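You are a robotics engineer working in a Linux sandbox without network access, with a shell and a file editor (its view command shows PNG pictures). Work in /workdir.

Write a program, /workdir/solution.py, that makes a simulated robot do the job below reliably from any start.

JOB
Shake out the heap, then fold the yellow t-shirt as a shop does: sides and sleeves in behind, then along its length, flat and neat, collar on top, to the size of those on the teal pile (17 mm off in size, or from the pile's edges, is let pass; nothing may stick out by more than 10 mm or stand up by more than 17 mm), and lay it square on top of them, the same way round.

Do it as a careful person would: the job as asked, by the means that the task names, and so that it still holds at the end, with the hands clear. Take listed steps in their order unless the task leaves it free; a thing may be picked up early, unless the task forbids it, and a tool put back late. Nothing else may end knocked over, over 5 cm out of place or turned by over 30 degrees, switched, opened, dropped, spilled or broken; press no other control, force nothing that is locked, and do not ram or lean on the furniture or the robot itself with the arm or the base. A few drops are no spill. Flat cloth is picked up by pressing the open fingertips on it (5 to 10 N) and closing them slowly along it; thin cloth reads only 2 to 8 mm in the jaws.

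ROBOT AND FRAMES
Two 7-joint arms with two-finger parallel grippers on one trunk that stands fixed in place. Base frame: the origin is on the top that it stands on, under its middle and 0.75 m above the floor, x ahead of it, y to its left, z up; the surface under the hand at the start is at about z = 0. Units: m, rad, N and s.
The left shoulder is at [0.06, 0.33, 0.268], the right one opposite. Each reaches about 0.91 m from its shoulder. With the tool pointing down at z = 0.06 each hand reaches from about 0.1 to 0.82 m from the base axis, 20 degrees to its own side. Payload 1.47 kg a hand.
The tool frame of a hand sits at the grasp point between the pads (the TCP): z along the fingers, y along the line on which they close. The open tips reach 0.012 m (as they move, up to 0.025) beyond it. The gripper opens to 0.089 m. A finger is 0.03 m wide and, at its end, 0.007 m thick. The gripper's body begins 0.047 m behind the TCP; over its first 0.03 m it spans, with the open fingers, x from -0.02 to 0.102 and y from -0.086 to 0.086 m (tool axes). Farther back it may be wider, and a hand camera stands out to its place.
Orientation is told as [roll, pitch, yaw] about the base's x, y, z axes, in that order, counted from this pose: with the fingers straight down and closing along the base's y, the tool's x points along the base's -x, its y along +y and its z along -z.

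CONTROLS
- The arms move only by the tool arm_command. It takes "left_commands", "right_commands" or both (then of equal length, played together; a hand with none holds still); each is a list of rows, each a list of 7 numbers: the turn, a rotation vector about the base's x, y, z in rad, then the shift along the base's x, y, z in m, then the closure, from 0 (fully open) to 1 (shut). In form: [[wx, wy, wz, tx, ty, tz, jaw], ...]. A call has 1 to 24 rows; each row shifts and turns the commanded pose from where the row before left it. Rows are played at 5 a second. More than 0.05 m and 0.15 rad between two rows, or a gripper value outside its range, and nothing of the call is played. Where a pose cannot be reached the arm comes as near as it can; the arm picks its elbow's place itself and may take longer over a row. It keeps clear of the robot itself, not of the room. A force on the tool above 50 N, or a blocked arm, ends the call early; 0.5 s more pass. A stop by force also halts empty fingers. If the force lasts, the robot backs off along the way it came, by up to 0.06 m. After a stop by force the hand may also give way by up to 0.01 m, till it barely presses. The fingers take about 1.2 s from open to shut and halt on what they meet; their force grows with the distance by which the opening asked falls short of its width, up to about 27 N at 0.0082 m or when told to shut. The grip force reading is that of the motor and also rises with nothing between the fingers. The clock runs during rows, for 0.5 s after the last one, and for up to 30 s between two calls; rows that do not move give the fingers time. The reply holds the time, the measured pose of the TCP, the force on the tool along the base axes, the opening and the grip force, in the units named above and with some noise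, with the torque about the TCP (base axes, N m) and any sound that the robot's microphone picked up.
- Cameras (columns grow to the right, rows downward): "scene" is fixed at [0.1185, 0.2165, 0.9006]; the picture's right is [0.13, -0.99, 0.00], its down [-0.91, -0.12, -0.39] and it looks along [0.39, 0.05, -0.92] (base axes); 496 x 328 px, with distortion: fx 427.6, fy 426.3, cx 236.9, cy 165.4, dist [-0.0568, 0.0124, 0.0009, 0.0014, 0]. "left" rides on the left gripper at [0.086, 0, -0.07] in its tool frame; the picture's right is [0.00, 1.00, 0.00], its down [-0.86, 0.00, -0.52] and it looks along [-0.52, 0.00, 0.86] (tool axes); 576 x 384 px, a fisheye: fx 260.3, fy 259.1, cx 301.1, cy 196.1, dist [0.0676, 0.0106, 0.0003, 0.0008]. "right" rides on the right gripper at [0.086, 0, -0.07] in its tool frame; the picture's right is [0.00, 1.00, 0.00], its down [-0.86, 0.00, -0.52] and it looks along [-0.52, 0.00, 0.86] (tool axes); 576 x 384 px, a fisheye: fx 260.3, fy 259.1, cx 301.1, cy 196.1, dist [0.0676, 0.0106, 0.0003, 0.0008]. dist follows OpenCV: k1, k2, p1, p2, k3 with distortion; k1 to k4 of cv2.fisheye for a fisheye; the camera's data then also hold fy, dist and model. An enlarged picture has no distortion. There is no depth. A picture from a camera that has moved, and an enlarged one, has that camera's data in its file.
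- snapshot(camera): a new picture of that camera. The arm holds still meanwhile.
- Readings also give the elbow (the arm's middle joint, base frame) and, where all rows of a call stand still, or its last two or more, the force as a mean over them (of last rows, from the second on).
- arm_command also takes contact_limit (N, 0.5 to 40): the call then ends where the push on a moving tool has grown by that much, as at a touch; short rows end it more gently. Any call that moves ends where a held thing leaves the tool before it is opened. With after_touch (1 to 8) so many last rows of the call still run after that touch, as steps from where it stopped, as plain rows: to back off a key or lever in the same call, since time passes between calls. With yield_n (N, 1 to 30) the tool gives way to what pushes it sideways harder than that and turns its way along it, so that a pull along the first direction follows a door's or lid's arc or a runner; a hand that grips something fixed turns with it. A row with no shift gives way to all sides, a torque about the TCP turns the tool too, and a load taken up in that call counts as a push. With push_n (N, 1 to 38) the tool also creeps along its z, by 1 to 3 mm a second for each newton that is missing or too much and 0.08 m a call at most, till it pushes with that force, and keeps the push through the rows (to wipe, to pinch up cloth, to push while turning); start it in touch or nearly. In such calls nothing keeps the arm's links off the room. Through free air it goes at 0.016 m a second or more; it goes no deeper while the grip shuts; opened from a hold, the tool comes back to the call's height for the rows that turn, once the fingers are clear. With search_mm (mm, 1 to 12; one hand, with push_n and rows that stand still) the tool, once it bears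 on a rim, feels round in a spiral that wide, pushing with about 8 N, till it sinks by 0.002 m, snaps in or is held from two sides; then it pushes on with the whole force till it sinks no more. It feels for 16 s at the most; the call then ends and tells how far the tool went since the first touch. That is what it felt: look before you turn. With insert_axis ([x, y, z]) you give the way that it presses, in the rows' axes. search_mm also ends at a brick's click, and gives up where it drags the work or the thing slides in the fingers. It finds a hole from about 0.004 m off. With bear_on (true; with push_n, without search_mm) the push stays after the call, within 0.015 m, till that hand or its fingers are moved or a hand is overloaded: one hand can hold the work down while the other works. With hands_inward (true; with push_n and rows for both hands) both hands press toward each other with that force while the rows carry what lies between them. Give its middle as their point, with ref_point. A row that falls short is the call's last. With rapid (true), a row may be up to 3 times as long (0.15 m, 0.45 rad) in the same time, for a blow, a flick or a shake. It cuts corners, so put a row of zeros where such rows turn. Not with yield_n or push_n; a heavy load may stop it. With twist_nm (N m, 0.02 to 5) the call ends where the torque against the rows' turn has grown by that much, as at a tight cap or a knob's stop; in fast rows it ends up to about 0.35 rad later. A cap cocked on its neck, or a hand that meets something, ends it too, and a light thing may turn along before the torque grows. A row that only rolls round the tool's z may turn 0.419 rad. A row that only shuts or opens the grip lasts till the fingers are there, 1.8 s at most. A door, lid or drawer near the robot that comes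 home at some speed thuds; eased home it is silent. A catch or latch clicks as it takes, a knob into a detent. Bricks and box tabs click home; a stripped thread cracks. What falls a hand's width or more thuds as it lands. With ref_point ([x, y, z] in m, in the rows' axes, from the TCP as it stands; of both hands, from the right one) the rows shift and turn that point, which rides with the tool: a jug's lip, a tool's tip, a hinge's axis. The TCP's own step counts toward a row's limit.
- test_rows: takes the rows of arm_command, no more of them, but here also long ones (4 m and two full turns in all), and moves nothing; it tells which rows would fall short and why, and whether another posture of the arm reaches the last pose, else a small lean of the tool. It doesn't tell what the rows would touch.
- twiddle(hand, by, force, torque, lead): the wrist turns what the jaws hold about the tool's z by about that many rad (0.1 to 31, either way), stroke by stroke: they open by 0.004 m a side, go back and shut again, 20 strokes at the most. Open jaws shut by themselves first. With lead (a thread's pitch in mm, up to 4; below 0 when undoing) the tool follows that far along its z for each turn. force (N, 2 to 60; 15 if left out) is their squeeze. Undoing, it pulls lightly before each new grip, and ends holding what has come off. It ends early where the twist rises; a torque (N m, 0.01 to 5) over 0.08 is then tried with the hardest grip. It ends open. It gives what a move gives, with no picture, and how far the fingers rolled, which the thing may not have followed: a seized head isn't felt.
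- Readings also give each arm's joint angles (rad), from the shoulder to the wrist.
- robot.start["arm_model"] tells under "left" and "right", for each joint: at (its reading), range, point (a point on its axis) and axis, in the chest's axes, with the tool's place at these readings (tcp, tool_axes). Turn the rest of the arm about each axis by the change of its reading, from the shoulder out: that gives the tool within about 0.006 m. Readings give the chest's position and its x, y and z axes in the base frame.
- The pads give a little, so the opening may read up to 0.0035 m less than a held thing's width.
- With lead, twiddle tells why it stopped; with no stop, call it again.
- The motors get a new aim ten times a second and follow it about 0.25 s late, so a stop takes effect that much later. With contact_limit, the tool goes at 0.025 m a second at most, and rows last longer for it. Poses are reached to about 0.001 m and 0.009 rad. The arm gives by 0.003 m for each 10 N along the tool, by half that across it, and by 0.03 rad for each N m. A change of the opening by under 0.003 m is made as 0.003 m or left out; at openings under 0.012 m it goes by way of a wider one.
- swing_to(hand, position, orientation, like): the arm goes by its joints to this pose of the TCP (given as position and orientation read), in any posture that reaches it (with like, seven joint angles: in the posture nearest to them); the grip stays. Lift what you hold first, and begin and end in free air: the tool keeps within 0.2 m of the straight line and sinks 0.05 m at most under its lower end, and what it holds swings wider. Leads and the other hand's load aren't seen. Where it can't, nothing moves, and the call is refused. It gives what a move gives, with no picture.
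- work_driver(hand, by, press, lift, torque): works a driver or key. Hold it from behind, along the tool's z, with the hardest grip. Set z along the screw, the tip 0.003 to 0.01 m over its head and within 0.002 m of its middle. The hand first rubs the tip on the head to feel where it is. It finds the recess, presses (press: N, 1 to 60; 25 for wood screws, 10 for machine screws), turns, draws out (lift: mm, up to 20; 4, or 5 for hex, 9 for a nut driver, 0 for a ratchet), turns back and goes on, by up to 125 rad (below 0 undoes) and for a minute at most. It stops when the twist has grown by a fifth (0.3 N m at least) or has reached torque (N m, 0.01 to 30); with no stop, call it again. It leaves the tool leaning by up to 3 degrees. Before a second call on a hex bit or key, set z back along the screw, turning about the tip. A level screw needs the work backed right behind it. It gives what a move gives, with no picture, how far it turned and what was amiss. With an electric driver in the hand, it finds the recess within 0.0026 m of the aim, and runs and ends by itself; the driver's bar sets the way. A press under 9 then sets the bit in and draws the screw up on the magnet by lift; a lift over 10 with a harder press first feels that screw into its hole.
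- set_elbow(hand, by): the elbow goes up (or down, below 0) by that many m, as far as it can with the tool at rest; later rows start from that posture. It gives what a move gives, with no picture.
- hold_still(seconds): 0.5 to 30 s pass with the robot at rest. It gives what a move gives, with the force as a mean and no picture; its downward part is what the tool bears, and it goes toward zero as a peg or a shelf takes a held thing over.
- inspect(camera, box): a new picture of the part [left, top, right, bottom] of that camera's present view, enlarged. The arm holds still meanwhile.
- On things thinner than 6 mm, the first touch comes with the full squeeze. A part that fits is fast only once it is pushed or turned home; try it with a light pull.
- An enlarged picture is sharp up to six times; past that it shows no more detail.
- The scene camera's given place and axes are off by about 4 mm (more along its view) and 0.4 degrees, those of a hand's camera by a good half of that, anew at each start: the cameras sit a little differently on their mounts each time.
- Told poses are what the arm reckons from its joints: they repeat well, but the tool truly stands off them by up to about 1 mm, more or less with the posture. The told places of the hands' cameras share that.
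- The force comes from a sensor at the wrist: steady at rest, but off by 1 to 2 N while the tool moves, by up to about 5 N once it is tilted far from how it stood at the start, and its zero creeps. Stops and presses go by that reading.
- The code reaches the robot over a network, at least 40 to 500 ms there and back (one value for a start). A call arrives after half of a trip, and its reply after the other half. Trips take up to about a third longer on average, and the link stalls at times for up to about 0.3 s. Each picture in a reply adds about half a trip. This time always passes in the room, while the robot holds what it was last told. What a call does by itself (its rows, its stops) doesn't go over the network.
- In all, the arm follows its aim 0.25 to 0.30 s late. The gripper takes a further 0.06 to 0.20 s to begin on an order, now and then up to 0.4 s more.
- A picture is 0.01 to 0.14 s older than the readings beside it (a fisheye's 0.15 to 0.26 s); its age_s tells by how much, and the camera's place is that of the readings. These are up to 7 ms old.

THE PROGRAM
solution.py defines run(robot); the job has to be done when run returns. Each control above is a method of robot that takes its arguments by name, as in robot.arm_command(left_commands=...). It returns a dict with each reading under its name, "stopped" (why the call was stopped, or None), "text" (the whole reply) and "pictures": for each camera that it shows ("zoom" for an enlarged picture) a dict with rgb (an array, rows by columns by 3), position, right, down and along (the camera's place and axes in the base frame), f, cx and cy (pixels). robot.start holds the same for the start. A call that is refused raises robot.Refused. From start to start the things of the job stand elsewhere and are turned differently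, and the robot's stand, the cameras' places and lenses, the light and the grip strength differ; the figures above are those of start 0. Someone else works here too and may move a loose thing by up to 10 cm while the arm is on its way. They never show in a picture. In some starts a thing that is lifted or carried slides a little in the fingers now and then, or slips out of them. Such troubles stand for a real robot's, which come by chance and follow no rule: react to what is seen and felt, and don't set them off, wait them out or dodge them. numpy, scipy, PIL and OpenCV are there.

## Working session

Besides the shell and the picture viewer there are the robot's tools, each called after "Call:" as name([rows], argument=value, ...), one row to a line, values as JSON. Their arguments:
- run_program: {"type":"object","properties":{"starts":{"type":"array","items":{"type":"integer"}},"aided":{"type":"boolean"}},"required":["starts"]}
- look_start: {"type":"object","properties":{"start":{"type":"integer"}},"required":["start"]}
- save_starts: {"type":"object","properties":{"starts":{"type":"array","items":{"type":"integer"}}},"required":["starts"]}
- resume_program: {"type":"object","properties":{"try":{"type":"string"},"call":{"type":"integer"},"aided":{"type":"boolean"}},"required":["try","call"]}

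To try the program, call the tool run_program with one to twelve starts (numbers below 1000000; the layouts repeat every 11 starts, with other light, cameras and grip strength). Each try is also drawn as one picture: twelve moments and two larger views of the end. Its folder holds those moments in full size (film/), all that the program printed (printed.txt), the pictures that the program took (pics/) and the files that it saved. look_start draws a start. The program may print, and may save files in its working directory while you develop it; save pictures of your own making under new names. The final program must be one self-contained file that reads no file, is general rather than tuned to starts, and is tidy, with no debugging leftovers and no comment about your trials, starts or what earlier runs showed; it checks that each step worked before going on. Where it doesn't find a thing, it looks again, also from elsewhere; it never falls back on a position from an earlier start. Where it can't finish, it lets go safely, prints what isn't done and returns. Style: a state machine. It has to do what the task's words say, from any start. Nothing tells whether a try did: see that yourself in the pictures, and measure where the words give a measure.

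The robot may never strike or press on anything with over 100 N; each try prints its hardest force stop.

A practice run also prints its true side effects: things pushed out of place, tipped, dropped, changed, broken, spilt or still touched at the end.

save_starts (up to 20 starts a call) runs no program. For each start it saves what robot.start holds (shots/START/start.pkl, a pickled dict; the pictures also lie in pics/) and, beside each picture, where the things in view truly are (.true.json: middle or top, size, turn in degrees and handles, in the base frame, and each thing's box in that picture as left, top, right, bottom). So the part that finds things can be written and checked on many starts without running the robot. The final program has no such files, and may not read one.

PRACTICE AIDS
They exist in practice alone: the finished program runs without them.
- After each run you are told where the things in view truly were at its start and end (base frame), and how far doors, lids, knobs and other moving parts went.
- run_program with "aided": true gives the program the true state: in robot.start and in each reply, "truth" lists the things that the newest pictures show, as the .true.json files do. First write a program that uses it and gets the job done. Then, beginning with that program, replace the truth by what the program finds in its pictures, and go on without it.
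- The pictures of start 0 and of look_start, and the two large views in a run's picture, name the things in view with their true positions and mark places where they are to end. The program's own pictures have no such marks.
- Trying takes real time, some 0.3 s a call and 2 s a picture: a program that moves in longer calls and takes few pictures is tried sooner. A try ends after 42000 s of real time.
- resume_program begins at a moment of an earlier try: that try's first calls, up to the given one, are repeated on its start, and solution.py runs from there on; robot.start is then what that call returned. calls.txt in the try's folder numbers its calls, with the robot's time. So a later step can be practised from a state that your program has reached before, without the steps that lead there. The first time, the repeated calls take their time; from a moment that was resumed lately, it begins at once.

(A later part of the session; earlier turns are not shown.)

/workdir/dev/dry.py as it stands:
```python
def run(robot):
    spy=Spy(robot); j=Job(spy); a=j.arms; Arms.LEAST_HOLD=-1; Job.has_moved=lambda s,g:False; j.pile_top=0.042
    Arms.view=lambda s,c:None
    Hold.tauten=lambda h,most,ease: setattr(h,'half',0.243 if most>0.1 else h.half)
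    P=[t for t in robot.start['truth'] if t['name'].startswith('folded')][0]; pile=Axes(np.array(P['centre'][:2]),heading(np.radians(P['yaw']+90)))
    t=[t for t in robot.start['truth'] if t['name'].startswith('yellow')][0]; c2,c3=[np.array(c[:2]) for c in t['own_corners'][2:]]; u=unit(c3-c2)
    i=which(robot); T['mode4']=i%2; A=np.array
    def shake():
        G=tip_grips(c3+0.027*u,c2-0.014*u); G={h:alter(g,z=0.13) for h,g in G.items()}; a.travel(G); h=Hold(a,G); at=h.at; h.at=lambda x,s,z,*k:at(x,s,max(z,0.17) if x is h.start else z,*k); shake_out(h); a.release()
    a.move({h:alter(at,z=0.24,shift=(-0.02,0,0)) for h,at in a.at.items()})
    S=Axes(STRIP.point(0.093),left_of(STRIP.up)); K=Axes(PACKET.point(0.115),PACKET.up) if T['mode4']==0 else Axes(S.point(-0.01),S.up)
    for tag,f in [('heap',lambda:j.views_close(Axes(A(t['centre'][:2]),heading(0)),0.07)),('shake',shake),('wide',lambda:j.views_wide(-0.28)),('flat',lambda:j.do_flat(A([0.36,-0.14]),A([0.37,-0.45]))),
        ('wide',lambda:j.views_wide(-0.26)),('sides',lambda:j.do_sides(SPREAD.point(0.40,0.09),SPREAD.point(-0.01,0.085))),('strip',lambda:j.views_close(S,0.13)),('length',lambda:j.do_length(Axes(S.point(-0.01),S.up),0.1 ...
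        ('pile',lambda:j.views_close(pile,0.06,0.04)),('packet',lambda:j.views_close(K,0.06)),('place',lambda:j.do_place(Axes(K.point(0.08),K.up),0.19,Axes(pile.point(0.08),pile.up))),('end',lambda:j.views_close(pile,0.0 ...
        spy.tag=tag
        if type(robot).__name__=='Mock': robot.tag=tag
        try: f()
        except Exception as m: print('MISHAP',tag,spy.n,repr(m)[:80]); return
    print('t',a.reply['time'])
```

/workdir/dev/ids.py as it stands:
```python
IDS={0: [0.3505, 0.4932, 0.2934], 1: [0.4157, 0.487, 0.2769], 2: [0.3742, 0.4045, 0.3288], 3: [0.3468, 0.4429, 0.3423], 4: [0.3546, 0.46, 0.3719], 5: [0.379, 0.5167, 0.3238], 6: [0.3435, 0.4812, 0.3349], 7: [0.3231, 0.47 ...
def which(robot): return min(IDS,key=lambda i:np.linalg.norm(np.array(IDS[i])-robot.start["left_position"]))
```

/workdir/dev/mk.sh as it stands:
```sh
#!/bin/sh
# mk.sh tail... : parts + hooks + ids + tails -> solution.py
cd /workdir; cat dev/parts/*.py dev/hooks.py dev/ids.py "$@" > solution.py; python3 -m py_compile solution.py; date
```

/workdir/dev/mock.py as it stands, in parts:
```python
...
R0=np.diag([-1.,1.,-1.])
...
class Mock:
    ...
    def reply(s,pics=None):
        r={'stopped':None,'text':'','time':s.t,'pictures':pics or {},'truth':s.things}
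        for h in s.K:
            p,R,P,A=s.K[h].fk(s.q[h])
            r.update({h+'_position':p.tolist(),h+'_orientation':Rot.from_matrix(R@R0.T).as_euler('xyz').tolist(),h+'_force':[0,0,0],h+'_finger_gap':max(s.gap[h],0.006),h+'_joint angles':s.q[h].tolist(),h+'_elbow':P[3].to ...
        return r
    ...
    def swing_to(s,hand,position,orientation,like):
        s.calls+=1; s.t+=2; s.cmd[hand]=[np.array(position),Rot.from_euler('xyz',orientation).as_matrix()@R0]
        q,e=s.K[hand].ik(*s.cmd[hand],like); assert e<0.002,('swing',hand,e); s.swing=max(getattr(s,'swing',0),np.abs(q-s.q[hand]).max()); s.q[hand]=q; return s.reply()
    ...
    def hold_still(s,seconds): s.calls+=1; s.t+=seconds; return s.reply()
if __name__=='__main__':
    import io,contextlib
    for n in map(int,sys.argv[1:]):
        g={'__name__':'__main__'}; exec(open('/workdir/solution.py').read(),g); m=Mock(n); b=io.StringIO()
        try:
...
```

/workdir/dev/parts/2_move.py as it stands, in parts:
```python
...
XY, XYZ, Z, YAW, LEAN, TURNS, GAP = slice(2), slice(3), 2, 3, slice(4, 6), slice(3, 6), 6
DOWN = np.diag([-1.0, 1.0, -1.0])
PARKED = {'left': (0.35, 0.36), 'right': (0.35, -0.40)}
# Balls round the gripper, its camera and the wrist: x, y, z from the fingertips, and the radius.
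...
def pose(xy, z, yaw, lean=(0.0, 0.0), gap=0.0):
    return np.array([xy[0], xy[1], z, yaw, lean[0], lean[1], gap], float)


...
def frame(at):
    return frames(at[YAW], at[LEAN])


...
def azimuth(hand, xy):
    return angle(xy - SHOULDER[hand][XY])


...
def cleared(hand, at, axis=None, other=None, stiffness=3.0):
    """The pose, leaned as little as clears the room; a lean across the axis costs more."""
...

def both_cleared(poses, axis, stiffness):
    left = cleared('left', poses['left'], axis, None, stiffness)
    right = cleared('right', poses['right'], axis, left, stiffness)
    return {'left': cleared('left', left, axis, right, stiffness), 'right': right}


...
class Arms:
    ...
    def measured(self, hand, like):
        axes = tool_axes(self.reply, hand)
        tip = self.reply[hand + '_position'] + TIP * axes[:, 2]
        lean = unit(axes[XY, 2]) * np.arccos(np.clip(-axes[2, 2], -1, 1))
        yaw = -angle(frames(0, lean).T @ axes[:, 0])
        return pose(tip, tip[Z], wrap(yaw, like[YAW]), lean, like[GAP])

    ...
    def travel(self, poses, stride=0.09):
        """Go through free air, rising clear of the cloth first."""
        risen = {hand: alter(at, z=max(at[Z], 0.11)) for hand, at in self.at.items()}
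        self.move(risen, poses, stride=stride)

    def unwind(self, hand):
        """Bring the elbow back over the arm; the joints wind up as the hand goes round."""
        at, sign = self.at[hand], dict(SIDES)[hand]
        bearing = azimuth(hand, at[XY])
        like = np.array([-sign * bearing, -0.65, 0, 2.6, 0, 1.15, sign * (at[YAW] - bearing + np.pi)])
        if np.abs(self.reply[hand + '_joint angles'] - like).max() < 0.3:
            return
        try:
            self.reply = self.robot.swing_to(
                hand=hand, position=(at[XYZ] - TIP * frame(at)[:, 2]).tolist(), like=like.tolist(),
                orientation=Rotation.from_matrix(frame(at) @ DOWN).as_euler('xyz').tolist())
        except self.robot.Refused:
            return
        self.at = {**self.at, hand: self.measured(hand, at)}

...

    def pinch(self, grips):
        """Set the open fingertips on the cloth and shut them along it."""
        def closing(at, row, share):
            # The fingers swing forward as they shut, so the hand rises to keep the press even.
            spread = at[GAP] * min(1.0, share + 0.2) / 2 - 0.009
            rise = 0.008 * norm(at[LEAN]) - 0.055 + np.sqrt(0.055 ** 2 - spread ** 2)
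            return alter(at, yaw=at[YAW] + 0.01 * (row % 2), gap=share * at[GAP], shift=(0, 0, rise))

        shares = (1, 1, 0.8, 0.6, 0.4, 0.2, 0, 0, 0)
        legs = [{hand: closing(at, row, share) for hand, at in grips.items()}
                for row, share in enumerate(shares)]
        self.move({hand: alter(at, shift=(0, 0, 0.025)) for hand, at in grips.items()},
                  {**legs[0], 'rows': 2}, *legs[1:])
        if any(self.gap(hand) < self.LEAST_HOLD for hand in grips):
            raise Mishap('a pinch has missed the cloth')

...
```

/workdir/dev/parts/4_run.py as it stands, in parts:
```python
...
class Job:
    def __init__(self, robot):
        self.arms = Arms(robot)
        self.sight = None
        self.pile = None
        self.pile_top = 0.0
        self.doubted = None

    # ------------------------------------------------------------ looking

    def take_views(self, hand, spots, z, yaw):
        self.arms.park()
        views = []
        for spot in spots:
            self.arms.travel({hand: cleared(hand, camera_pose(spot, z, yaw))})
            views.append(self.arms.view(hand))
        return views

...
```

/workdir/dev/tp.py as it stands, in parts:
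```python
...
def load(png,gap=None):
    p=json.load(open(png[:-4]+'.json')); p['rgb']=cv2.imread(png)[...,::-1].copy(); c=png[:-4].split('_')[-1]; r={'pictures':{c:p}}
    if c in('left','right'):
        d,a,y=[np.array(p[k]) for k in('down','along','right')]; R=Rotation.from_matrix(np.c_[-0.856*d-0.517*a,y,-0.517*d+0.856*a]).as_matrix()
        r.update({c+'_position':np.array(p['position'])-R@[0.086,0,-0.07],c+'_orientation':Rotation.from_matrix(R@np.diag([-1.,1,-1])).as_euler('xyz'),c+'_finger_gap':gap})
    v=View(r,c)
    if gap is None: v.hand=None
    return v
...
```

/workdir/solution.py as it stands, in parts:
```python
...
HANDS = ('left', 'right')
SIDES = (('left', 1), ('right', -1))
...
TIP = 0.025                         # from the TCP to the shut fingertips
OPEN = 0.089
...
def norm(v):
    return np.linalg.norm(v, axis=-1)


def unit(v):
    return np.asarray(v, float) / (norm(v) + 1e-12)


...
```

```bash
cd /workdir; python3 - <<'E'
f='dev/parts/2_move.py'; s=open(f).read()
a=s.index('    def unwind(self, hand):'); b=s.index('    def pinch(self, grips):')
s=s[:a]+'''    def unwind(self, hand, swivel):
        """Set the elbow anew with the tool in place; the joints wind up as the hand goes round."""
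        at, sign = self.at[hand], dict(SIDES)[hand]
        bearing, axes = azimuth(hand, at[XY]), frame(at)
        tcp = at[XYZ] - TIP * axes[:, 2]
        guess = [-sign * bearing - swivel, -0.3, swivel, 2.3, 0, 1.1, sign * (at[YAW] - bearing + np.pi)]
        like = joints_for(self.robot.start, hand, tcp, axes, guess)
        if np.abs(self.reply[hand + '_joint angles'] - like).max() < 0.15:
            return
        try:
            self.reply = self.robot.swing_to(
                hand=hand, position=tcp.tolist(), like=like.tolist(),
                orientation=Rotation.from_matrix(axes @ DOWN).as_euler('xyz').tolist())
        except self.robot.Refused:
            return
        self.at = {**self.at, hand: self.measured(hand, at)}

    def park(self, swivels):
        self.travel({hand: cleared(hand, pose(PARKED[hand], 0.18, at[YAW], gap=OPEN))
                     for hand, at in self.at.items()})
        for hand, swivel in zip(HANDS, swivels):
            self.unwind(hand, swivel)

'''+s[b:]
s=s.replace('''def both_cleared(poses''','''def joints_for(start, hand, tcp, axes, guess):
    """Joint angles near a guess that reach a tool pose, the third joint staying as guessed."""
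    model = start['arm_model'][hand]
    angles, free = np.array(guess, float), [0, 1, 3, 4, 5, 6]
    for _ in range(25):
        turn, shift, lines = np.eye(3), np.array(start['chest position']), []
        for change, point, axis in zip(angles - model['at'], model['point'], model['axis']):
            lines.append((turn @ point + shift, turn @ axis))
            step = Rotation.from_rotvec(change * unit(axis)).as_matrix()
            turn, shift = turn @ step, shift + turn @ (point - step @ point)
        now = turn @ model['tcp'] + shift
        error = np.r_[tcp - now, Rotation.from_matrix(axes @ model['tool_axes'] @ turn.T).as_rotvec()]
        rates = np.array([np.r_[np.cross(axis, now - point), axis] for point, axis in lines])[free]
        angles[free] += np.clip(np.linalg.solve(rates @ rates.T + 1e-4 * np.eye(6), rates @ error),
                                -0.3, 0.3)
    return angles


def both_cleared(poses''')
s=s.replace("PARKED = {'left': (0.35, 0.36), 'right': (0.35, -0.40)}","PARKED = {'left': (0.47, 0.20), 'right': (0.46, -0.42)}")
open(f,'w').write(s)
f='dev/parts/4_run.py'; s=open(f).read()
s=s.replace("self.arms.park()","self.arms.park(self.swivels)").replace("        self.doubted = None\n","        self.doubted = None\n        self.swivels = (0, 0)\n")
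open(f,'w').write(s)
E
python3 -c "
import pickle;d=pickle.load(open('shots/0/start.pkl','rb'));print([k for k in d if 'chest' in k])"
cat > dev/swv.py <<'E'
"""record the tool paths between parkings, replay them with the pinv model for several swivels, print margins"""
import sys,io,contextlib; sys.path.insert(0,'dev')
from mock import *
B=np.arange(-0.9,0.91,0.3); H=('left','right')
def fkv(K,q):
    n=len(q); R=np.tile(np.eye(3),(n,1,1)); t=np.zeros((n,3)); P=[];A=[]
    for i in range(7):
        P.append(R@K.pt[i]+t); A.append(R@K.ax[i]); Q=Rot.from_rotvec((q[:,i]-K.q0[i])[:,None]*K.ax[i]).as_matrix()
        t=t+np.einsum('nij,nj->ni',R,K.pt[i]-Q@K.pt[i]); R=R@Q
    return R@K.tcp+t,R@K.R,np.stack(P,1),np.stack(A,1)
def play(K,q,W):
    out=[]; p0,R0=W[0]; jump=np.zeros(len(q)); marg=np.full(len(q),9.)
    for p1,R1 in W[1:]:
        rv=Rot.from_matrix(R1@R0.T).as_rotvec(); qo=q.copy(); d=max(np.linalg.norm(p1-p0)/0.05,np.linalg.norm(rv)/0.15)
        if d>1e-6:
          for j in list(np.linspace(0,1,int(2+2*d))[1:])+[1]:
            pp,RR,P,A=fkv(K,q); e=np.c_[p0+(p1-p0)*j-pp,0.3*Rot.from_matrix(Rot.from_rotvec(rv*j).as_matrix()@R0@RR.transpose(0,2,1)).as_rotvec()]
            Jt=np.concatenate([np.cross(A,pp[:,None]-P),0.3*A],2); q=q+(Jt@np.linalg.solve(Jt.transpose(0,2,1)@Jt+4e-4*np.eye(6),e[...,None]))[...,0]
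        if d>1e-6 or not out: pp,RR,P,A=fkv(K,q); T=pp-0.247*RR[:,:,2]; t=np.linspace(0,1,5)[:,None,None]; S=np.concatenate([P[:,1]+(P[:,3]-P[:,1])*t[2:],P[:,3]+(P[:,4]-P[:,3])*t[1:],[T,T+0.08*RR[:,:,2],T+0.16*RR[:,:,2]]]).transpose(1,0,2)
        m=np.minimum(q-K.lim[:,0],K.lim[:,1]-q); m[:,3]+=0.3; marg=np.minimum(marg,m.min(1)); jump=np.maximum(jump,np.abs(q-qo).max(1)/max(d,1)); out.append(S); p0,R0=p1,R1
    return np.array(out),marg,jump,q
res={}
for n in map(int,sys.argv[1:]):
    segs=[]
    class M(Mock):
        def check(s,note): pass
        def solve(s,h): return s.q[h],0
        def reply(s,pics=None):
            s.jump=0; r=Mock.reply(s,pics)
            for h in H: r.update({h+'_position':list(s.cmd[h][0]),h+'_orientation':Rot.from_matrix(s.cmd[h][1]@R0.T).as_euler('xyz').tolist()})
            return r
        def row_done(s):
            if segs:
                for h in H: segs[-1][h].append(tuple(s.cmd[h]))
    g={'__name__':'__main__'}; exec(open('solution.py').read(),g); m=M(n,False); m.jump=0
    def unwind(a,h,sw):
        if h=='left': segs.append({'tag':m.tag+str(sum(s['tag'][:-1]==m.tag for s in segs))})
        at=a.at[h]; sg=1 if h=='left' else -1; az=g['azimuth'](h,at[:2]); segs[-1][h]=[tuple(m.cmd[h])]
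        segs[-1]['q'+h]=np.array([g['joints_for'](m.start,h,*m.cmd[h],[-sg*az-b,-0.3,b,2.3,0,1.1,sg*(at[3]-az+np.pi)]) for b in B])
    g['Arms'].unwind=unwind
    with contextlib.redirect_stdout(io.StringIO()): g['run'](m)
    for s in segs:
        o={h:play(m.K[h],s['q'+h].copy(),s[h]) for h in H}; sc={}
        for h in H:
            S,marg,jump,q=o[h]; pole=np.hypot(S[...,0]+0.02,S[...,1]).min((0,2))-0.07; low=S[:,:,:7,2].min((0,2))-0.12
            sc[h]=np.array([marg,jump,np.minimum(pole,low),np.abs(q-np.c_[q[:,0]*0,q[:,1],q[:,2]*0,q[:,3:]])[:,[0,2]].max(1)])
        D=np.linalg.norm(o['left'][0][::2,:,None,:,None]-o['right'][0][::2,None,:,None,:],axis=-1).min((0,3,4))-0.095
        res.setdefault(s['tag'],[]).append((sc,D))
np.set_printoptions(linewidth=200,precision=2,suppress=True)
for tag,L in res.items():
    D=np.min([d for _,d in L],0); sc={h:np.array([s[h] for s,_ in L]) for h in H}; v={}
    for h in H: a=sc[h]; v[h]=(a[:,0].min(0),a[:,1].max(0),a[:,2].min(0),a[:,3].max(0))
    ok={h:np.minimum.reduce([v[h][0]/0.6,(0.9-v[h][1])/0.4,v[h][2]/0.04,np.full(len(B),1.)]) for h in H}
    S=np.minimum(np.minimum(ok['left'][:,None],ok['right']),D/0.02)-0.03*(v['left'][3][:,None]+v['right'][3]); i,j=np.unravel_index(S.argmax(),S.shape)
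    print(tag,'best %.1f %.1f'%(B[i],B[j]),'arms %.3f'%D[i,j],*['%s lim %.2f jump %.2f room %.3f wind %.1f'%(h[0],*[x[k] for x in v[h]]) for h,k in zip(H,(i,j))],'| L',np.round(np.clip(S[:,j],-1,1),1),'R',np.round(np.clip(S[i],-1,1),1))
E
dev/mk.sh dev/dry.py; time python3 dev/swv.py 0 4 6 10 2>&1 | tail
```

```text
['chest position', 'chest axes']
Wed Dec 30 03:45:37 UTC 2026
real	0m0.555s
user	0m0.649s
sys	0m0.048s
```

```bash
cd /workdir; python3 dev/mock.py 0 | cut -c1-300; python3 -c "
import pickle;d=pickle.load(open('shots/0/start.pkl','rb'));print(d['chest position'],d['arm_model']['left']['tool_axes'])"
```

```text
start 0 t=143 calls 66 swing 1.9 9 shake arms fore/wrist -0.032; arms fore/axis -0.032; | 12 shake left fore pole -0.001; | 35 strip left unreachable -0.006; | 43 length arms cam/axis 0.001; arms wrist/fore 0.002; | 44 length arms wrist/fore 0.004; arms axis/fore 0.004; |
[0.0001, 0.0001, 0.2679] [[-1.0, -0.0075, -0.002], [-0.0075, 1.0, -0.0028], [0.002, -0.0028, -1.0]]
```

```bash
cd /workdir; sed -i "s/type(robot).__name__=='Mock'/type(robot).__name__ in('Mock','M')/" dev/dry.py; dev/mk.sh dev/dry.py; time python3 dev/swv.py 0 4 6 10 2>&1 | tail
```

```text
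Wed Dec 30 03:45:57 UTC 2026
heap0 best -0.6 -0.0 arms 0.028 l lim 0.30 jump 0.40 room 0.132 wind 0.7 r lim 0.36 jump 0.26 room 0.111 wind 1.2 | L [ 0.3  0.4 -1.  -1.  -1.  -1.  -1. ] R [ 0.4  0.4  0.4  0.4  0.4  0.4 -0. ]
wide0 best 0.3 -0.9 arms 0.153 l lim 1.04 jump 0.22 room 0.093 wind 0.2 r lim 0.55 jump 0.51 room 0.151 wind 0.9 | L [0.8 0.9 0.9 0.9 0.9 0.9 0.8] R [0.9 0.9 0.9 0.8 0.9 0.9 0.2]
wide1 best -0.6 -0.9 arms 0.130 l lim 0.78 jump 0.39 room 0.075 wind 0.2 r lim 0.55 jump 0.21 room 0.159 wind 1.4 | L [ 0.3  0.9  0.9  0.8  0.3 -1.  -1. ] R [0.9 0.9 0.9 0.9 0.8 0.8 0.8]
strip0 best 0.3 0.9 arms 0.045 l lim 1.16 jump 0.28 room 0.150 wind 0.2 r lim 0.52 jump 0.35 room 0.115 wind 2.4 | L [0.8 0.8 0.8 0.8 0.8 0.8 0. ] R [-0.3 -0.   0.2  0.2  0.2 -0.2  0.8]
pile0 best 0.3 -0.0 arms 0.364 l lim 0.63 jump 0.24 room 0.125 wind 0.3 r lim 1.16 jump 0.00 room 0.270 wind 0.2 | L [0.9 1.  1.  1.  1.  1.  0.9] R [1. 1. 1. 1. 1. 1. 1.]
packet0 best 0.9 -0.6 arms 0.049 l lim 0.53 jump 0.33 room 0.065 wind 0.4 r lim 0.65 jump 0.20 room 0.045 wind 0.3 | L [0.4 0.1 0.8 0.8 0.8 0.8 0.9] R [ 0.9  0.9  0.9  0.7  0.4 -0.  -0.4]
end0 best 0.3 -0.0 arms 0.364 l lim 0.63 jump 0.23 room 0.125 wind 0.4 r lim 1.16 jump 0.00 room 0.270 wind 0.2 | L [1.  1.  1.  1.  1.  1.  0.9] R [1. 1. 1. 1. 1. 1. 1.]
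real	0m8.591s
user	0m8.677s
sys	0m0.101s
```

```bash
cd /workdir; cat >> dev/swv.py <<'E'
    import os
    if tag in os.environ.get('TAGS',''):
        for h in H: print('  ',h,'lim',v[h][0],'jump',v[h][1],'room',v[h][2],'wind',v[h][3])
        print(np.round(D*1e3).astype(int))
E
TAGS=heap0,strip0 python3 dev/swv.py 0 4 6 10 1 2>&1 | grep -v "^wide\|^pile\|^end" | cut -c1-220
```

```text
heap0 best -0.6 -0.0 arms 0.028 l lim 0.30 jump 0.46 room 0.132 wind 0.7 r lim 0.36 jump 0.26 room 0.111 wind 1.2 | L [ 0.3  0.4 -1.  -1.  -1.  -1.  -1. ] R [ 0.4  0.4  0.4  0.4  0.4  0.4 -0. ]
   left lim [0.24 0.3  0.33 0.36 0.39 0.31 0.22] jump [0.19 0.46 0.42 0.44 0.24 0.2  0.3 ] room [ 0.13  0.13 -0.02 -0.02  0.14  0.13  0.11] wind [1.04 0.7  1.92 1.95 0.27 0.65 1.11]
   right lim [0.26 0.47 0.41 0.36 0.31 0.25 0.16] jump [0.24 0.24 0.24 0.26 0.73 0.4  0.24] room [0.09 0.11 0.11 0.11 0.11 0.02 0.  ] wind [1.57 1.43 1.28 1.17 1.07 0.92 0.62]
[[ 59  59  59  59  59  59  59]
 [ 28  28  28  28  28  28  28]
 [-41 -41 -41 -41 -41 -41 -41]
 [-68 -68 -68 -68 -68 -68 -68]
 [-31 -31 -31 -31 -31 -31 -31]
 [-31 -31 -31 -31 -31 -31 -31]
 [-31 -31 -31 -31 -30 -31 -31]]
strip0 best 0.3 0.9 arms 0.028 l lim 0.99 jump 0.30 room 0.131 wind 0.2 r lim 0.52 jump 0.35 room 0.109 wind 2.4 | L [0.8 0.8 0.8 0.8 0.8 0.8 0. ] R [-0.7 -0.7 -0.8 -0.8 -0.9 -0.2  0.8]
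   left lim [0.97 1.01 1.03 1.02 0.99 0.96 0.78] jump [0.3  0.3  0.3  0.3  0.3  0.32 0.3 ] room [0.06 0.08 0.1  0.12 0.13 0.14 0.01] wind [1.39 1.05 0.72 0.4  0.24 0.54 1.16]
   right lim [ 0.56  0.57  0.59  0.61  0.63 -0.04  0.52] jump [0.35 0.29 0.31 0.32 0.35 0.47 0.35] room [0.15 0.15 0.15 0.15 0.15 0.13 0.11] wind [0.51 0.27 0.43 0.73 1.15 3.1  2.45]
[[-13 -13 -15 -16 -18   5  28]
 [-13 -13 -15 -16 -18   5  28]
 [-13 -13 -15 -16 -18   5  28]
 [-13 -13 -15 -16 -18   5  28]
 [-13 -13 -15 -16 -18   5  28]
 [-13 -13 -15 -16 -18   5  28]
 [-13 -13 -15 -16 -18   5  28]]
packet0 best 0.6 -0.9 arms 0.000 l lim 0.52 jump 0.30 room 0.065 wind 0.6 r lim 0.55 jump 0.22 room 0.041 wind 0.6 | L [-0.1 -0.1 -0.1 -0.  -0.  -0.  -0.1] R [-0.  -0.3 -0.5 -0.7 -1.  -1.  -0.5]
```

```bash
cd /workdir; ls; ls dev dev/parts; wc -l dev/parts/*.py
```

```text
__pycache__
dev
log.txt
pics
runs
shots
solution.py
start0
view
dev:
armconst.py
base.py
cam.py
ctl.pkl
dry.py
e1.py
e2.py
e3.py
env.py
fitctl.py
fitctl2.py
hooks.py
ids.py
kin.py
lib1.py
mk.sh
mock.py
mont.py
mot.py
nth.sh
orth.py
parts
pics.sh
qs.sh
swv.py
t1.py
t2.py
tp.py

dev/parts:
0_head.py
1_see.py
2_move.py
3_job.py
4_run.py
   72 dev/parts/0_head.py
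  299 dev/parts/1_see.py
  303 dev/parts/2_move.py
   98 dev/parts/3_job.py
  102 dev/parts/4_run.py
  874 total
```

```bash
cd /workdir/dev; cat parts/0_head.py parts/1_see.py
```

```text
"""Shake out a heaped t-shirt, fold it as a shop does and lay it on the pile.

The shirt stays face up throughout, and its own weight makes the folds:

    SHAKE_OUT    take the heap by its two farthest corners, stretch, shake and lay it down
    LAY_FLAT     hang it by the hem corners and lay it out with the collar away from the robot
    FOLD_SIDES   hang it by one fold line and lay it out and back, so both sides end up behind
    FOLD_LENGTH  hang the strip by its middle and lay it down with the collar on top
    PLACE        carry the packet by its collar end and lay it on the pile
    INSPECT      measure the result against the pile

Every state looks at the shirt first, and goes back to an earlier state if the step before it
has not worked.
"""
from dataclasses import dataclass

import cv2
import numpy as np
from scipy.spatial.transform import Rotation

HANDS = ('left', 'right')
SIDES = (('left', 1), ('right', -1))
SHOULDER = {'left': np.array([0.06, 0.33, 0.268]), 'right': np.array([0.06, -0.33, 0.268])}
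TABLE = (-0.04, 0.74, -0.70, 0.47)  # the part of the top that is searched: x from, to, y from, to
WALL = 0.69                         # the arms stay short of this x, and under the shelf above it
TIP = 0.025                         # from the TCP to the shut fingertips
OPEN = 0.089


class Mishap(Exception):
    """A step has not gone as planned; the shirt has to be looked at anew."""


# ---------------------------------------------------------------- plane geometry

def norm(v):
    return np.linalg.norm(v, axis=-1)


def unit(v):
    return np.asarray(v, float) / (norm(v) + 1e-12)


def left_of(v):
    return np.array([-v[1], v[0]])


def angle(v):
    return float(np.arctan2(v[1], v[0]))


def heading(a):
    return np.array([np.cos(a), np.sin(a)])


def wrap(a, about=0.0, period=2 * np.pi):
    return about + (a - about + period / 2) % period - period / 2


@dataclass
class Axes:
    """A frame on the table; its coordinates are (along, to the left)."""
    origin: np.ndarray
    up: np.ndarray

    def local(self, points):
        return (points - self.origin) @ np.c_[self.up, left_of(self.up)]

    def point(self, along, across=0.0):
        return self.origin + along * self.up + across * left_of(self.up)


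# ---------------------------------------------------------------- pictures

class View:
    """One picture with its camera; for a hand camera also the fingers that block its sight."""

    def __init__(self, reply, camera):
        picture = reply['pictures'][camera]
        self.rgb = np.ascontiguousarray(picture['rgb'], np.uint8)
        self.position = np.array(picture['position'], float)
        u, _, vt = np.linalg.svd(np.array([picture['right'], picture['down'], picture['along']]))
        self.axes = u @ vt
        self.focal = np.array([picture['f'], picture.get('fy', picture['f'])])
        self.centre = np.array([picture['cx'], picture['cy']])
        self.dist = np.array(picture.get('dist', np.zeros(5)), float)
        self.fisheye = picture.get('model') == 'fisheye'
        self.hand = None
        if camera in HANDS:
            self.hand = (np.array(reply[camera + '_position']), tool_axes(reply, camera),
                         reply[camera + '_finger_gap'])

    def project(self, points):
        q = (points - self.position) @ self.axes.T
        if self.fisheye:
            r = norm(q[..., :2]) + 1e-12
            theta = np.arctan2(r, q[..., 2])
            scale = theta * np.polyval([*self.dist[3::-1], 1], theta ** 2) / r
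        else:
            depth = np.maximum(q[..., 2], 1e-3)
            r2 = np.minimum((norm(q[..., :2]) / depth) ** 2, 2.0)
            scale = np.polyval([self.dist[1], self.dist[0], 1], r2) / depth
        return q[..., :2] * scale[..., None] * self.focal + self.centre

    def sees(self, points):
        pixels = self.project(points)
        height, width = self.rgb.shape[:2]
        seen = np.all((pixels > 2) & (pixels < [width - 3, height - 3]), axis=-1)
        if self.hand is None:
            return seen
        tcp, axes, gap = self.hand
        eye, ray = (self.position - tcp) @ axes, (points - self.position) @ axes
        drop = np.maximum(-ray[..., 0], 1e-6)
        depth = eye[2] + ray[..., 2] * (eye[0] - 0.018) / drop
        aside = np.abs(eye[1] + ray[..., 1] * (eye[0] + 0.018) / drop)
        between = (aside < gap / 2 - 0.008) & (depth > -0.02)
        in_lens = norm((pixels - self.centre) / self.focal) < 1.1
        return seen & in_lens & ((depth > (0.02 if gap > 0.08 else 0.031)) | between)


class Grid:
    """Square cells on a level plane; rows run along -x and columns along -y."""
    COARSE = 4

    def __init__(self, x0, x1, y0, y1, cell=0.002):
        self.corner, self.cell = np.array([x1, y1]), cell
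        rows, columns = (int(span / cell / self.COARSE) + 1 for span in (x1 - x0, y1 - y0))
        self.shape = (rows * self.COARSE, columns * self.COARSE)
        knots = np.stack(np.mgrid[:rows, :columns], -1) * self.COARSE + (self.COARSE - 1) / 2
        self.knots = self.to_table(knots)

    @classmethod
    def around(cls, centre, half, cell):
        return cls(centre[0] - half, centre[0] + half, centre[1] - half, centre[1] + half, cell)

    def to_table(self, cells):
        return self.corner - np.asarray(cells) * self.cell

    def points(self, mask):
        return self.to_table(np.argwhere(mask))

    def _spread(self, values):
        return cv2.resize(values.astype(np.float32), self.shape[::-1])

    def _plane(self, z):
        return np.dstack([self.knots, np.full(self.knots.shape[:2], z)])

    def sample(self, view, image, z):
        """The image as it would look painted on the plane at height z."""
        return cv2.remap(image, self._spread(view.project(self._plane(z))), None, cv2.INTER_LINEAR)

    def seen(self, view, z):
        return self._spread(view.sees(self._plane(z))) > 0.99


def yellowness(r, g, b):
    """Positive on the yellow cloth and on its brown print."""
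    return np.minimum(((r + g) / 2 - b) / ((r + g + b) / 3 + 8) - 0.34, (r - g) / (r + g + 8) + 0.02)


def brownness(r, g, b):
    """The hue, from about 0.3 on the yellow cloth to twice that on its print."""
    return (r - g) / np.maximum(r - b, 0.25 * r + 4)


def tealness(r, g, b):
    return (np.minimum(g, b) - r) / ((r + g + b) / 3 + 8) - 0.3


def fuse(views, grid, z, colour):
    """The least colour score of the views that see each cell, and where any of them does."""
    score = np.full(grid.shape, np.inf, np.float32)
    for view in views:
        rgb = cv2.GaussianBlur(view.rgb.astype(np.float32), (0, 0), 0.7)
        here = grid.sample(view, colour(*cv2.split(rgb)), z)
        score = np.where(grid.seen(view, z), np.minimum(score, here), score)
    seen = np.isfinite(score)
    return np.where(seen, score, -1), seen


def disc(radius):
    return cv2.getStructuringElement(cv2.MORPH_ELLIPSE, (2 * radius + 1, 2 * radius + 1))


class Patch:
    """The largest region of a mask, with its holes filled and its outline in table coordinates."""
    STEP = 0.002

    def __init__(self, grid, contour, seen):
        self.grid = grid
        self.mask = cv2.drawContours(np.zeros(grid.shape, np.uint8), [contour], 0, 1, cv2.FILLED)
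        self.area = self.mask.sum() * grid.cell ** 2
        self.centre = grid.points(self.mask).mean(0)
        grown = cv2.dilate(np.pad(self.mask, 2), disc(2)) > 0
        self.whole = bool(np.pad(seen, 2)[grown].all())
        line = grid.to_table(contour[:, 0, ::-1])
        if np.sum(line[:, 0] * np.roll(line[:, 1], -1) - line[:, 1] * np.roll(line[:, 0], -1)) < 0:
            line = line[::-1]
        line = sum(np.roll(line, k, 0) for k in range(-1, 2)) / 3
        tangent = np.roll(line, -2, 0) - np.roll(line, 2, 0)
        line += grid.cell / 2 * tangent[:, ::-1] * [1, -1] / (norm(tangent)[:, None] + 1e-9)
        line = np.vstack([line, line[:1]])
        run = np.r_[0, np.cumsum(norm(np.diff(line, axis=0)))]
        steps = np.arange(0, run[-1], self.STEP)
        self.outline = np.c_[np.interp(steps, run, line[:, 0]), np.interp(steps, run, line[:, 1])]

    @classmethod
    def largest(cls, grid, mask, seen, least_area):
        mask = cv2.morphologyEx(mask.astype(np.uint8), cv2.MORPH_OPEN, disc(1))
        mask = cv2.morphologyEx(mask, cv2.MORPH_CLOSE, disc(1))
        contours = cv2.findContours(mask, cv2.RETR_EXTERNAL, cv2.CHAIN_APPROX_NONE)[0]
        contour = max(contours, key=cv2.contourArea, default=None)
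        if contour is None or cv2.contourArea(contour) * grid.cell ** 2 < least_area:
            return None
        return cls(grid, contour, seen)

    def corners(self, reach=0.024, least_turn=0.6):
        """Indices into the outline of its outward corners, counter-clockwise."""
        k = int(reach / self.STEP)
        before = self.outline - np.roll(self.outline, k, 0)
        after = np.roll(self.outline, -k, 0) - self.outline
        turn = np.arctan2(before[:, 0] * after[:, 1] - before[:, 1] * after[:, 0],
                          np.sum(before * after, 1))
        peak = np.max([np.roll(turn, i) for i in range(-k, k + 1)], 0)
        return np.flatnonzero((turn == peak) & (turn > least_turn))

    def between(self, start, end):
        """The outline from one index counter-clockwise to another."""
        return np.roll(self.outline, -start, 0)[:(end - start) % len(self.outline) + 1]

    def diameter(self):
        """The two points of the outline that lie farthest apart."""
        hull = cv2.convexHull(self.outline.astype(np.float32))[:, 0].astype(float)
        apart = norm(hull[:, None] - hull)
        return hull[list(np.unravel_index(apart.argmax(), apart.shape))]


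def find_patch(views, grid, z, colour, least_area=0.004):
    score, seen = fuse(views, grid, z, colour)
    return Patch.largest(grid, score > 0, seen, least_area)


def find_print(views, shirt, z):
    """The middle of the round print on the chest, or None if it does not show in full."""
    score, seen = fuse(views, shirt.grid, z, brownness)
    inside = shirt.mask > 0
    plain = np.percentile(score[inside], 40)
    spot = Patch.largest(shirt.grid, inside & (score > plain + 0.11), seen, 0.004)
    if spot is None:
        return None
    radii = norm(spot.outline - spot.centre)
    return spot.centre if radii.std() < 0.2 * radii.mean() else None


def heights(views, grid, low, high, step=0.003):
    """The height of the surface in each cell: the plane on which the views' textures agree."""
    def blur(image, metres):
        return cv2.GaussianBlur(image, (0, 0), metres / grid.cell)

    textures = []
    for view in views:
        grey = np.log(view.rgb.astype(np.float32) @ np.float32([0.4, 0.5, 0.1]) + 8)
        fine = cv2.GaussianBlur(grey, (0, 0), 0.7) - cv2.GaussianBlur(grey, (0, 0), 3.0)
        textures.append(fine / np.sqrt(cv2.GaussianBlur(fine ** 2, (0, 0), 4.0) + 1e-6))
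    levels = np.arange(low, high, step)
    agreement = []
    for z in levels:
        layers = [grid.sample(v, t, z) * grid.seen(v, z) for v, t in zip(views, textures)]
        agreement.append(blur(sum(layers) ** 2 - sum(layer ** 2 for layer in layers), 0.007))
    agreement = np.array(agreement)
    best = np.clip(agreement.argmax(0), 1, len(levels) - 2)
    below, at, above = (np.take_along_axis(agreement, best[None] + k, 0)[0] for k in (-1, 0, 1))
    shift = np.clip(0.5 * (above - below) / np.maximum(2 * at - above - below, 1e-6), -1, 1)
    return cv2.medianBlur((levels[best] + step * shift).astype(np.float32), 5)


# ---------------------------------------------------------------- what the outlines show

def crossings(local, values, axis=0):
    """Where an outline is lowest and highest in one coordinate at given values of the other."""
    rows = []
    for value in values:
        near = local[np.abs(local[:, axis] - value) < 0.0025, 1 - axis]
        rows.append((near.min(), near.max()) if len(near) else (np.nan, np.nan))
    return np.array(rows)


@dataclass
class Box:
    """A folded shirt: axes in its middle that point to the collar, its size and its outline."""
    axes: Axes
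    length: float
    width: float
    fill: float
    outline: np.ndarray

    def edges(self, along):
        """The right and the left edge at these places along the box."""
        return crossings(self.outline, along)


def fit_box(patch, towards):
    """The box along the patch's side edges whose collar end lies about towards a direction."""
    turn = np.radians(cv2.minAreaRect(patch.outline.astype(np.float32))[2])
    axes = Axes(patch.centre, heading(wrap(turn, angle(towards), np.pi / 2)))
    for _ in range(3):
        local = axes.local(patch.outline)
        low, high = local[:, 0].min(), local[:, 0].max()
        along = low + (high - low) * np.linspace(0.12, 0.8, 16)
        slope, offset = np.polyfit(along - (low + high) / 2, crossings(local, along).mean(1), 1)
        axes = Axes(axes.point((low + high) / 2, offset), heading(angle(axes.up) + slope))
    local = axes.local(patch.outline)
    length, width = np.ptp(local, axis=0)
    return Box(axes, length, width, patch.area / (length * width), local)


def fit_pile(patch):
    """The box of a folded shirt; its collar is at the short side with the sloping shoulders."""
    _, size, turn = cv2.minAreaRect(patch.outline.astype(np.float32))
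    lengthwise = heading(np.radians(turn + (0 if size[0] > size[1] else 90)))
    along = (patch.grid.points(patch.mask) - patch.centre) @ lengthwise
    ends = np.sum(along > along.max() - 0.015), np.sum(along < along.min() + 0.015)
    return fit_box(patch, lengthwise if ends[0] < ends[1] else -lengthwise)


def find_hem(shirt, chest):
    """The ends of the straight edge that is the hem, left one first as seen from outside it."""
    best, least = None, np.inf
    corners = shirt.corners()
    for start in corners:
        for end in corners:
            edge = shirt.between(start, end)
            length = norm(edge[-1] - edge[0])
            if not 0.24 < length < 0.36:
                continue
            axes = Axes((edge[0] + edge[-1]) / 2, left_of(unit(edge[-1] - edge[0])))
            bend = np.abs(axes.local(edge)[:, 0]).max()
            cost = (bend / 0.012) ** 2 + ((length - 0.315) / 0.03) ** 2
            if chest is not None:
                cost += np.sum(((axes.local(chest) - [0.26, 0]) / 0.04) ** 2)
            if cost < min(least, 9):
                best, least = (edge[0], edge[-1]), cost
    return best


@dataclass
class Spread:
    """A shirt that lies open and face up: axes from the middle of its hem, and its outline."""
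    axes: Axes
    outline: np.ndarray

    def ends(self, across):
        """The hem and the top edge at these places across the shirt."""
        return crossings(self.outline, across, axis=1)


def fit_spread(shirt, chest):
    """The shirt's axes if its body lies flat from the hem to both shoulders, else None."""
    hem = find_hem(shirt, chest)
    if hem is None or chest is None:
        return None
    middle = (hem[0] + hem[1]) / 2
    axes = Axes(middle, unit(chest - middle))
    spread = Spread(axes, axes.local(shirt.outline))
    width = norm(hem[0] - hem[1])
    sides = crossings(spread.outline, np.linspace(0.03, 0.17, 8)) * [-1, 1]
    tops = spread.ends(np.linspace(-0.1, 0.1, 9))[:, 1]
    flat = width > 0.29 and np.all(np.abs(sides - width / 2) < 0.025) and np.all(tops > 1.2 * width)
    return spread if flat else None
```

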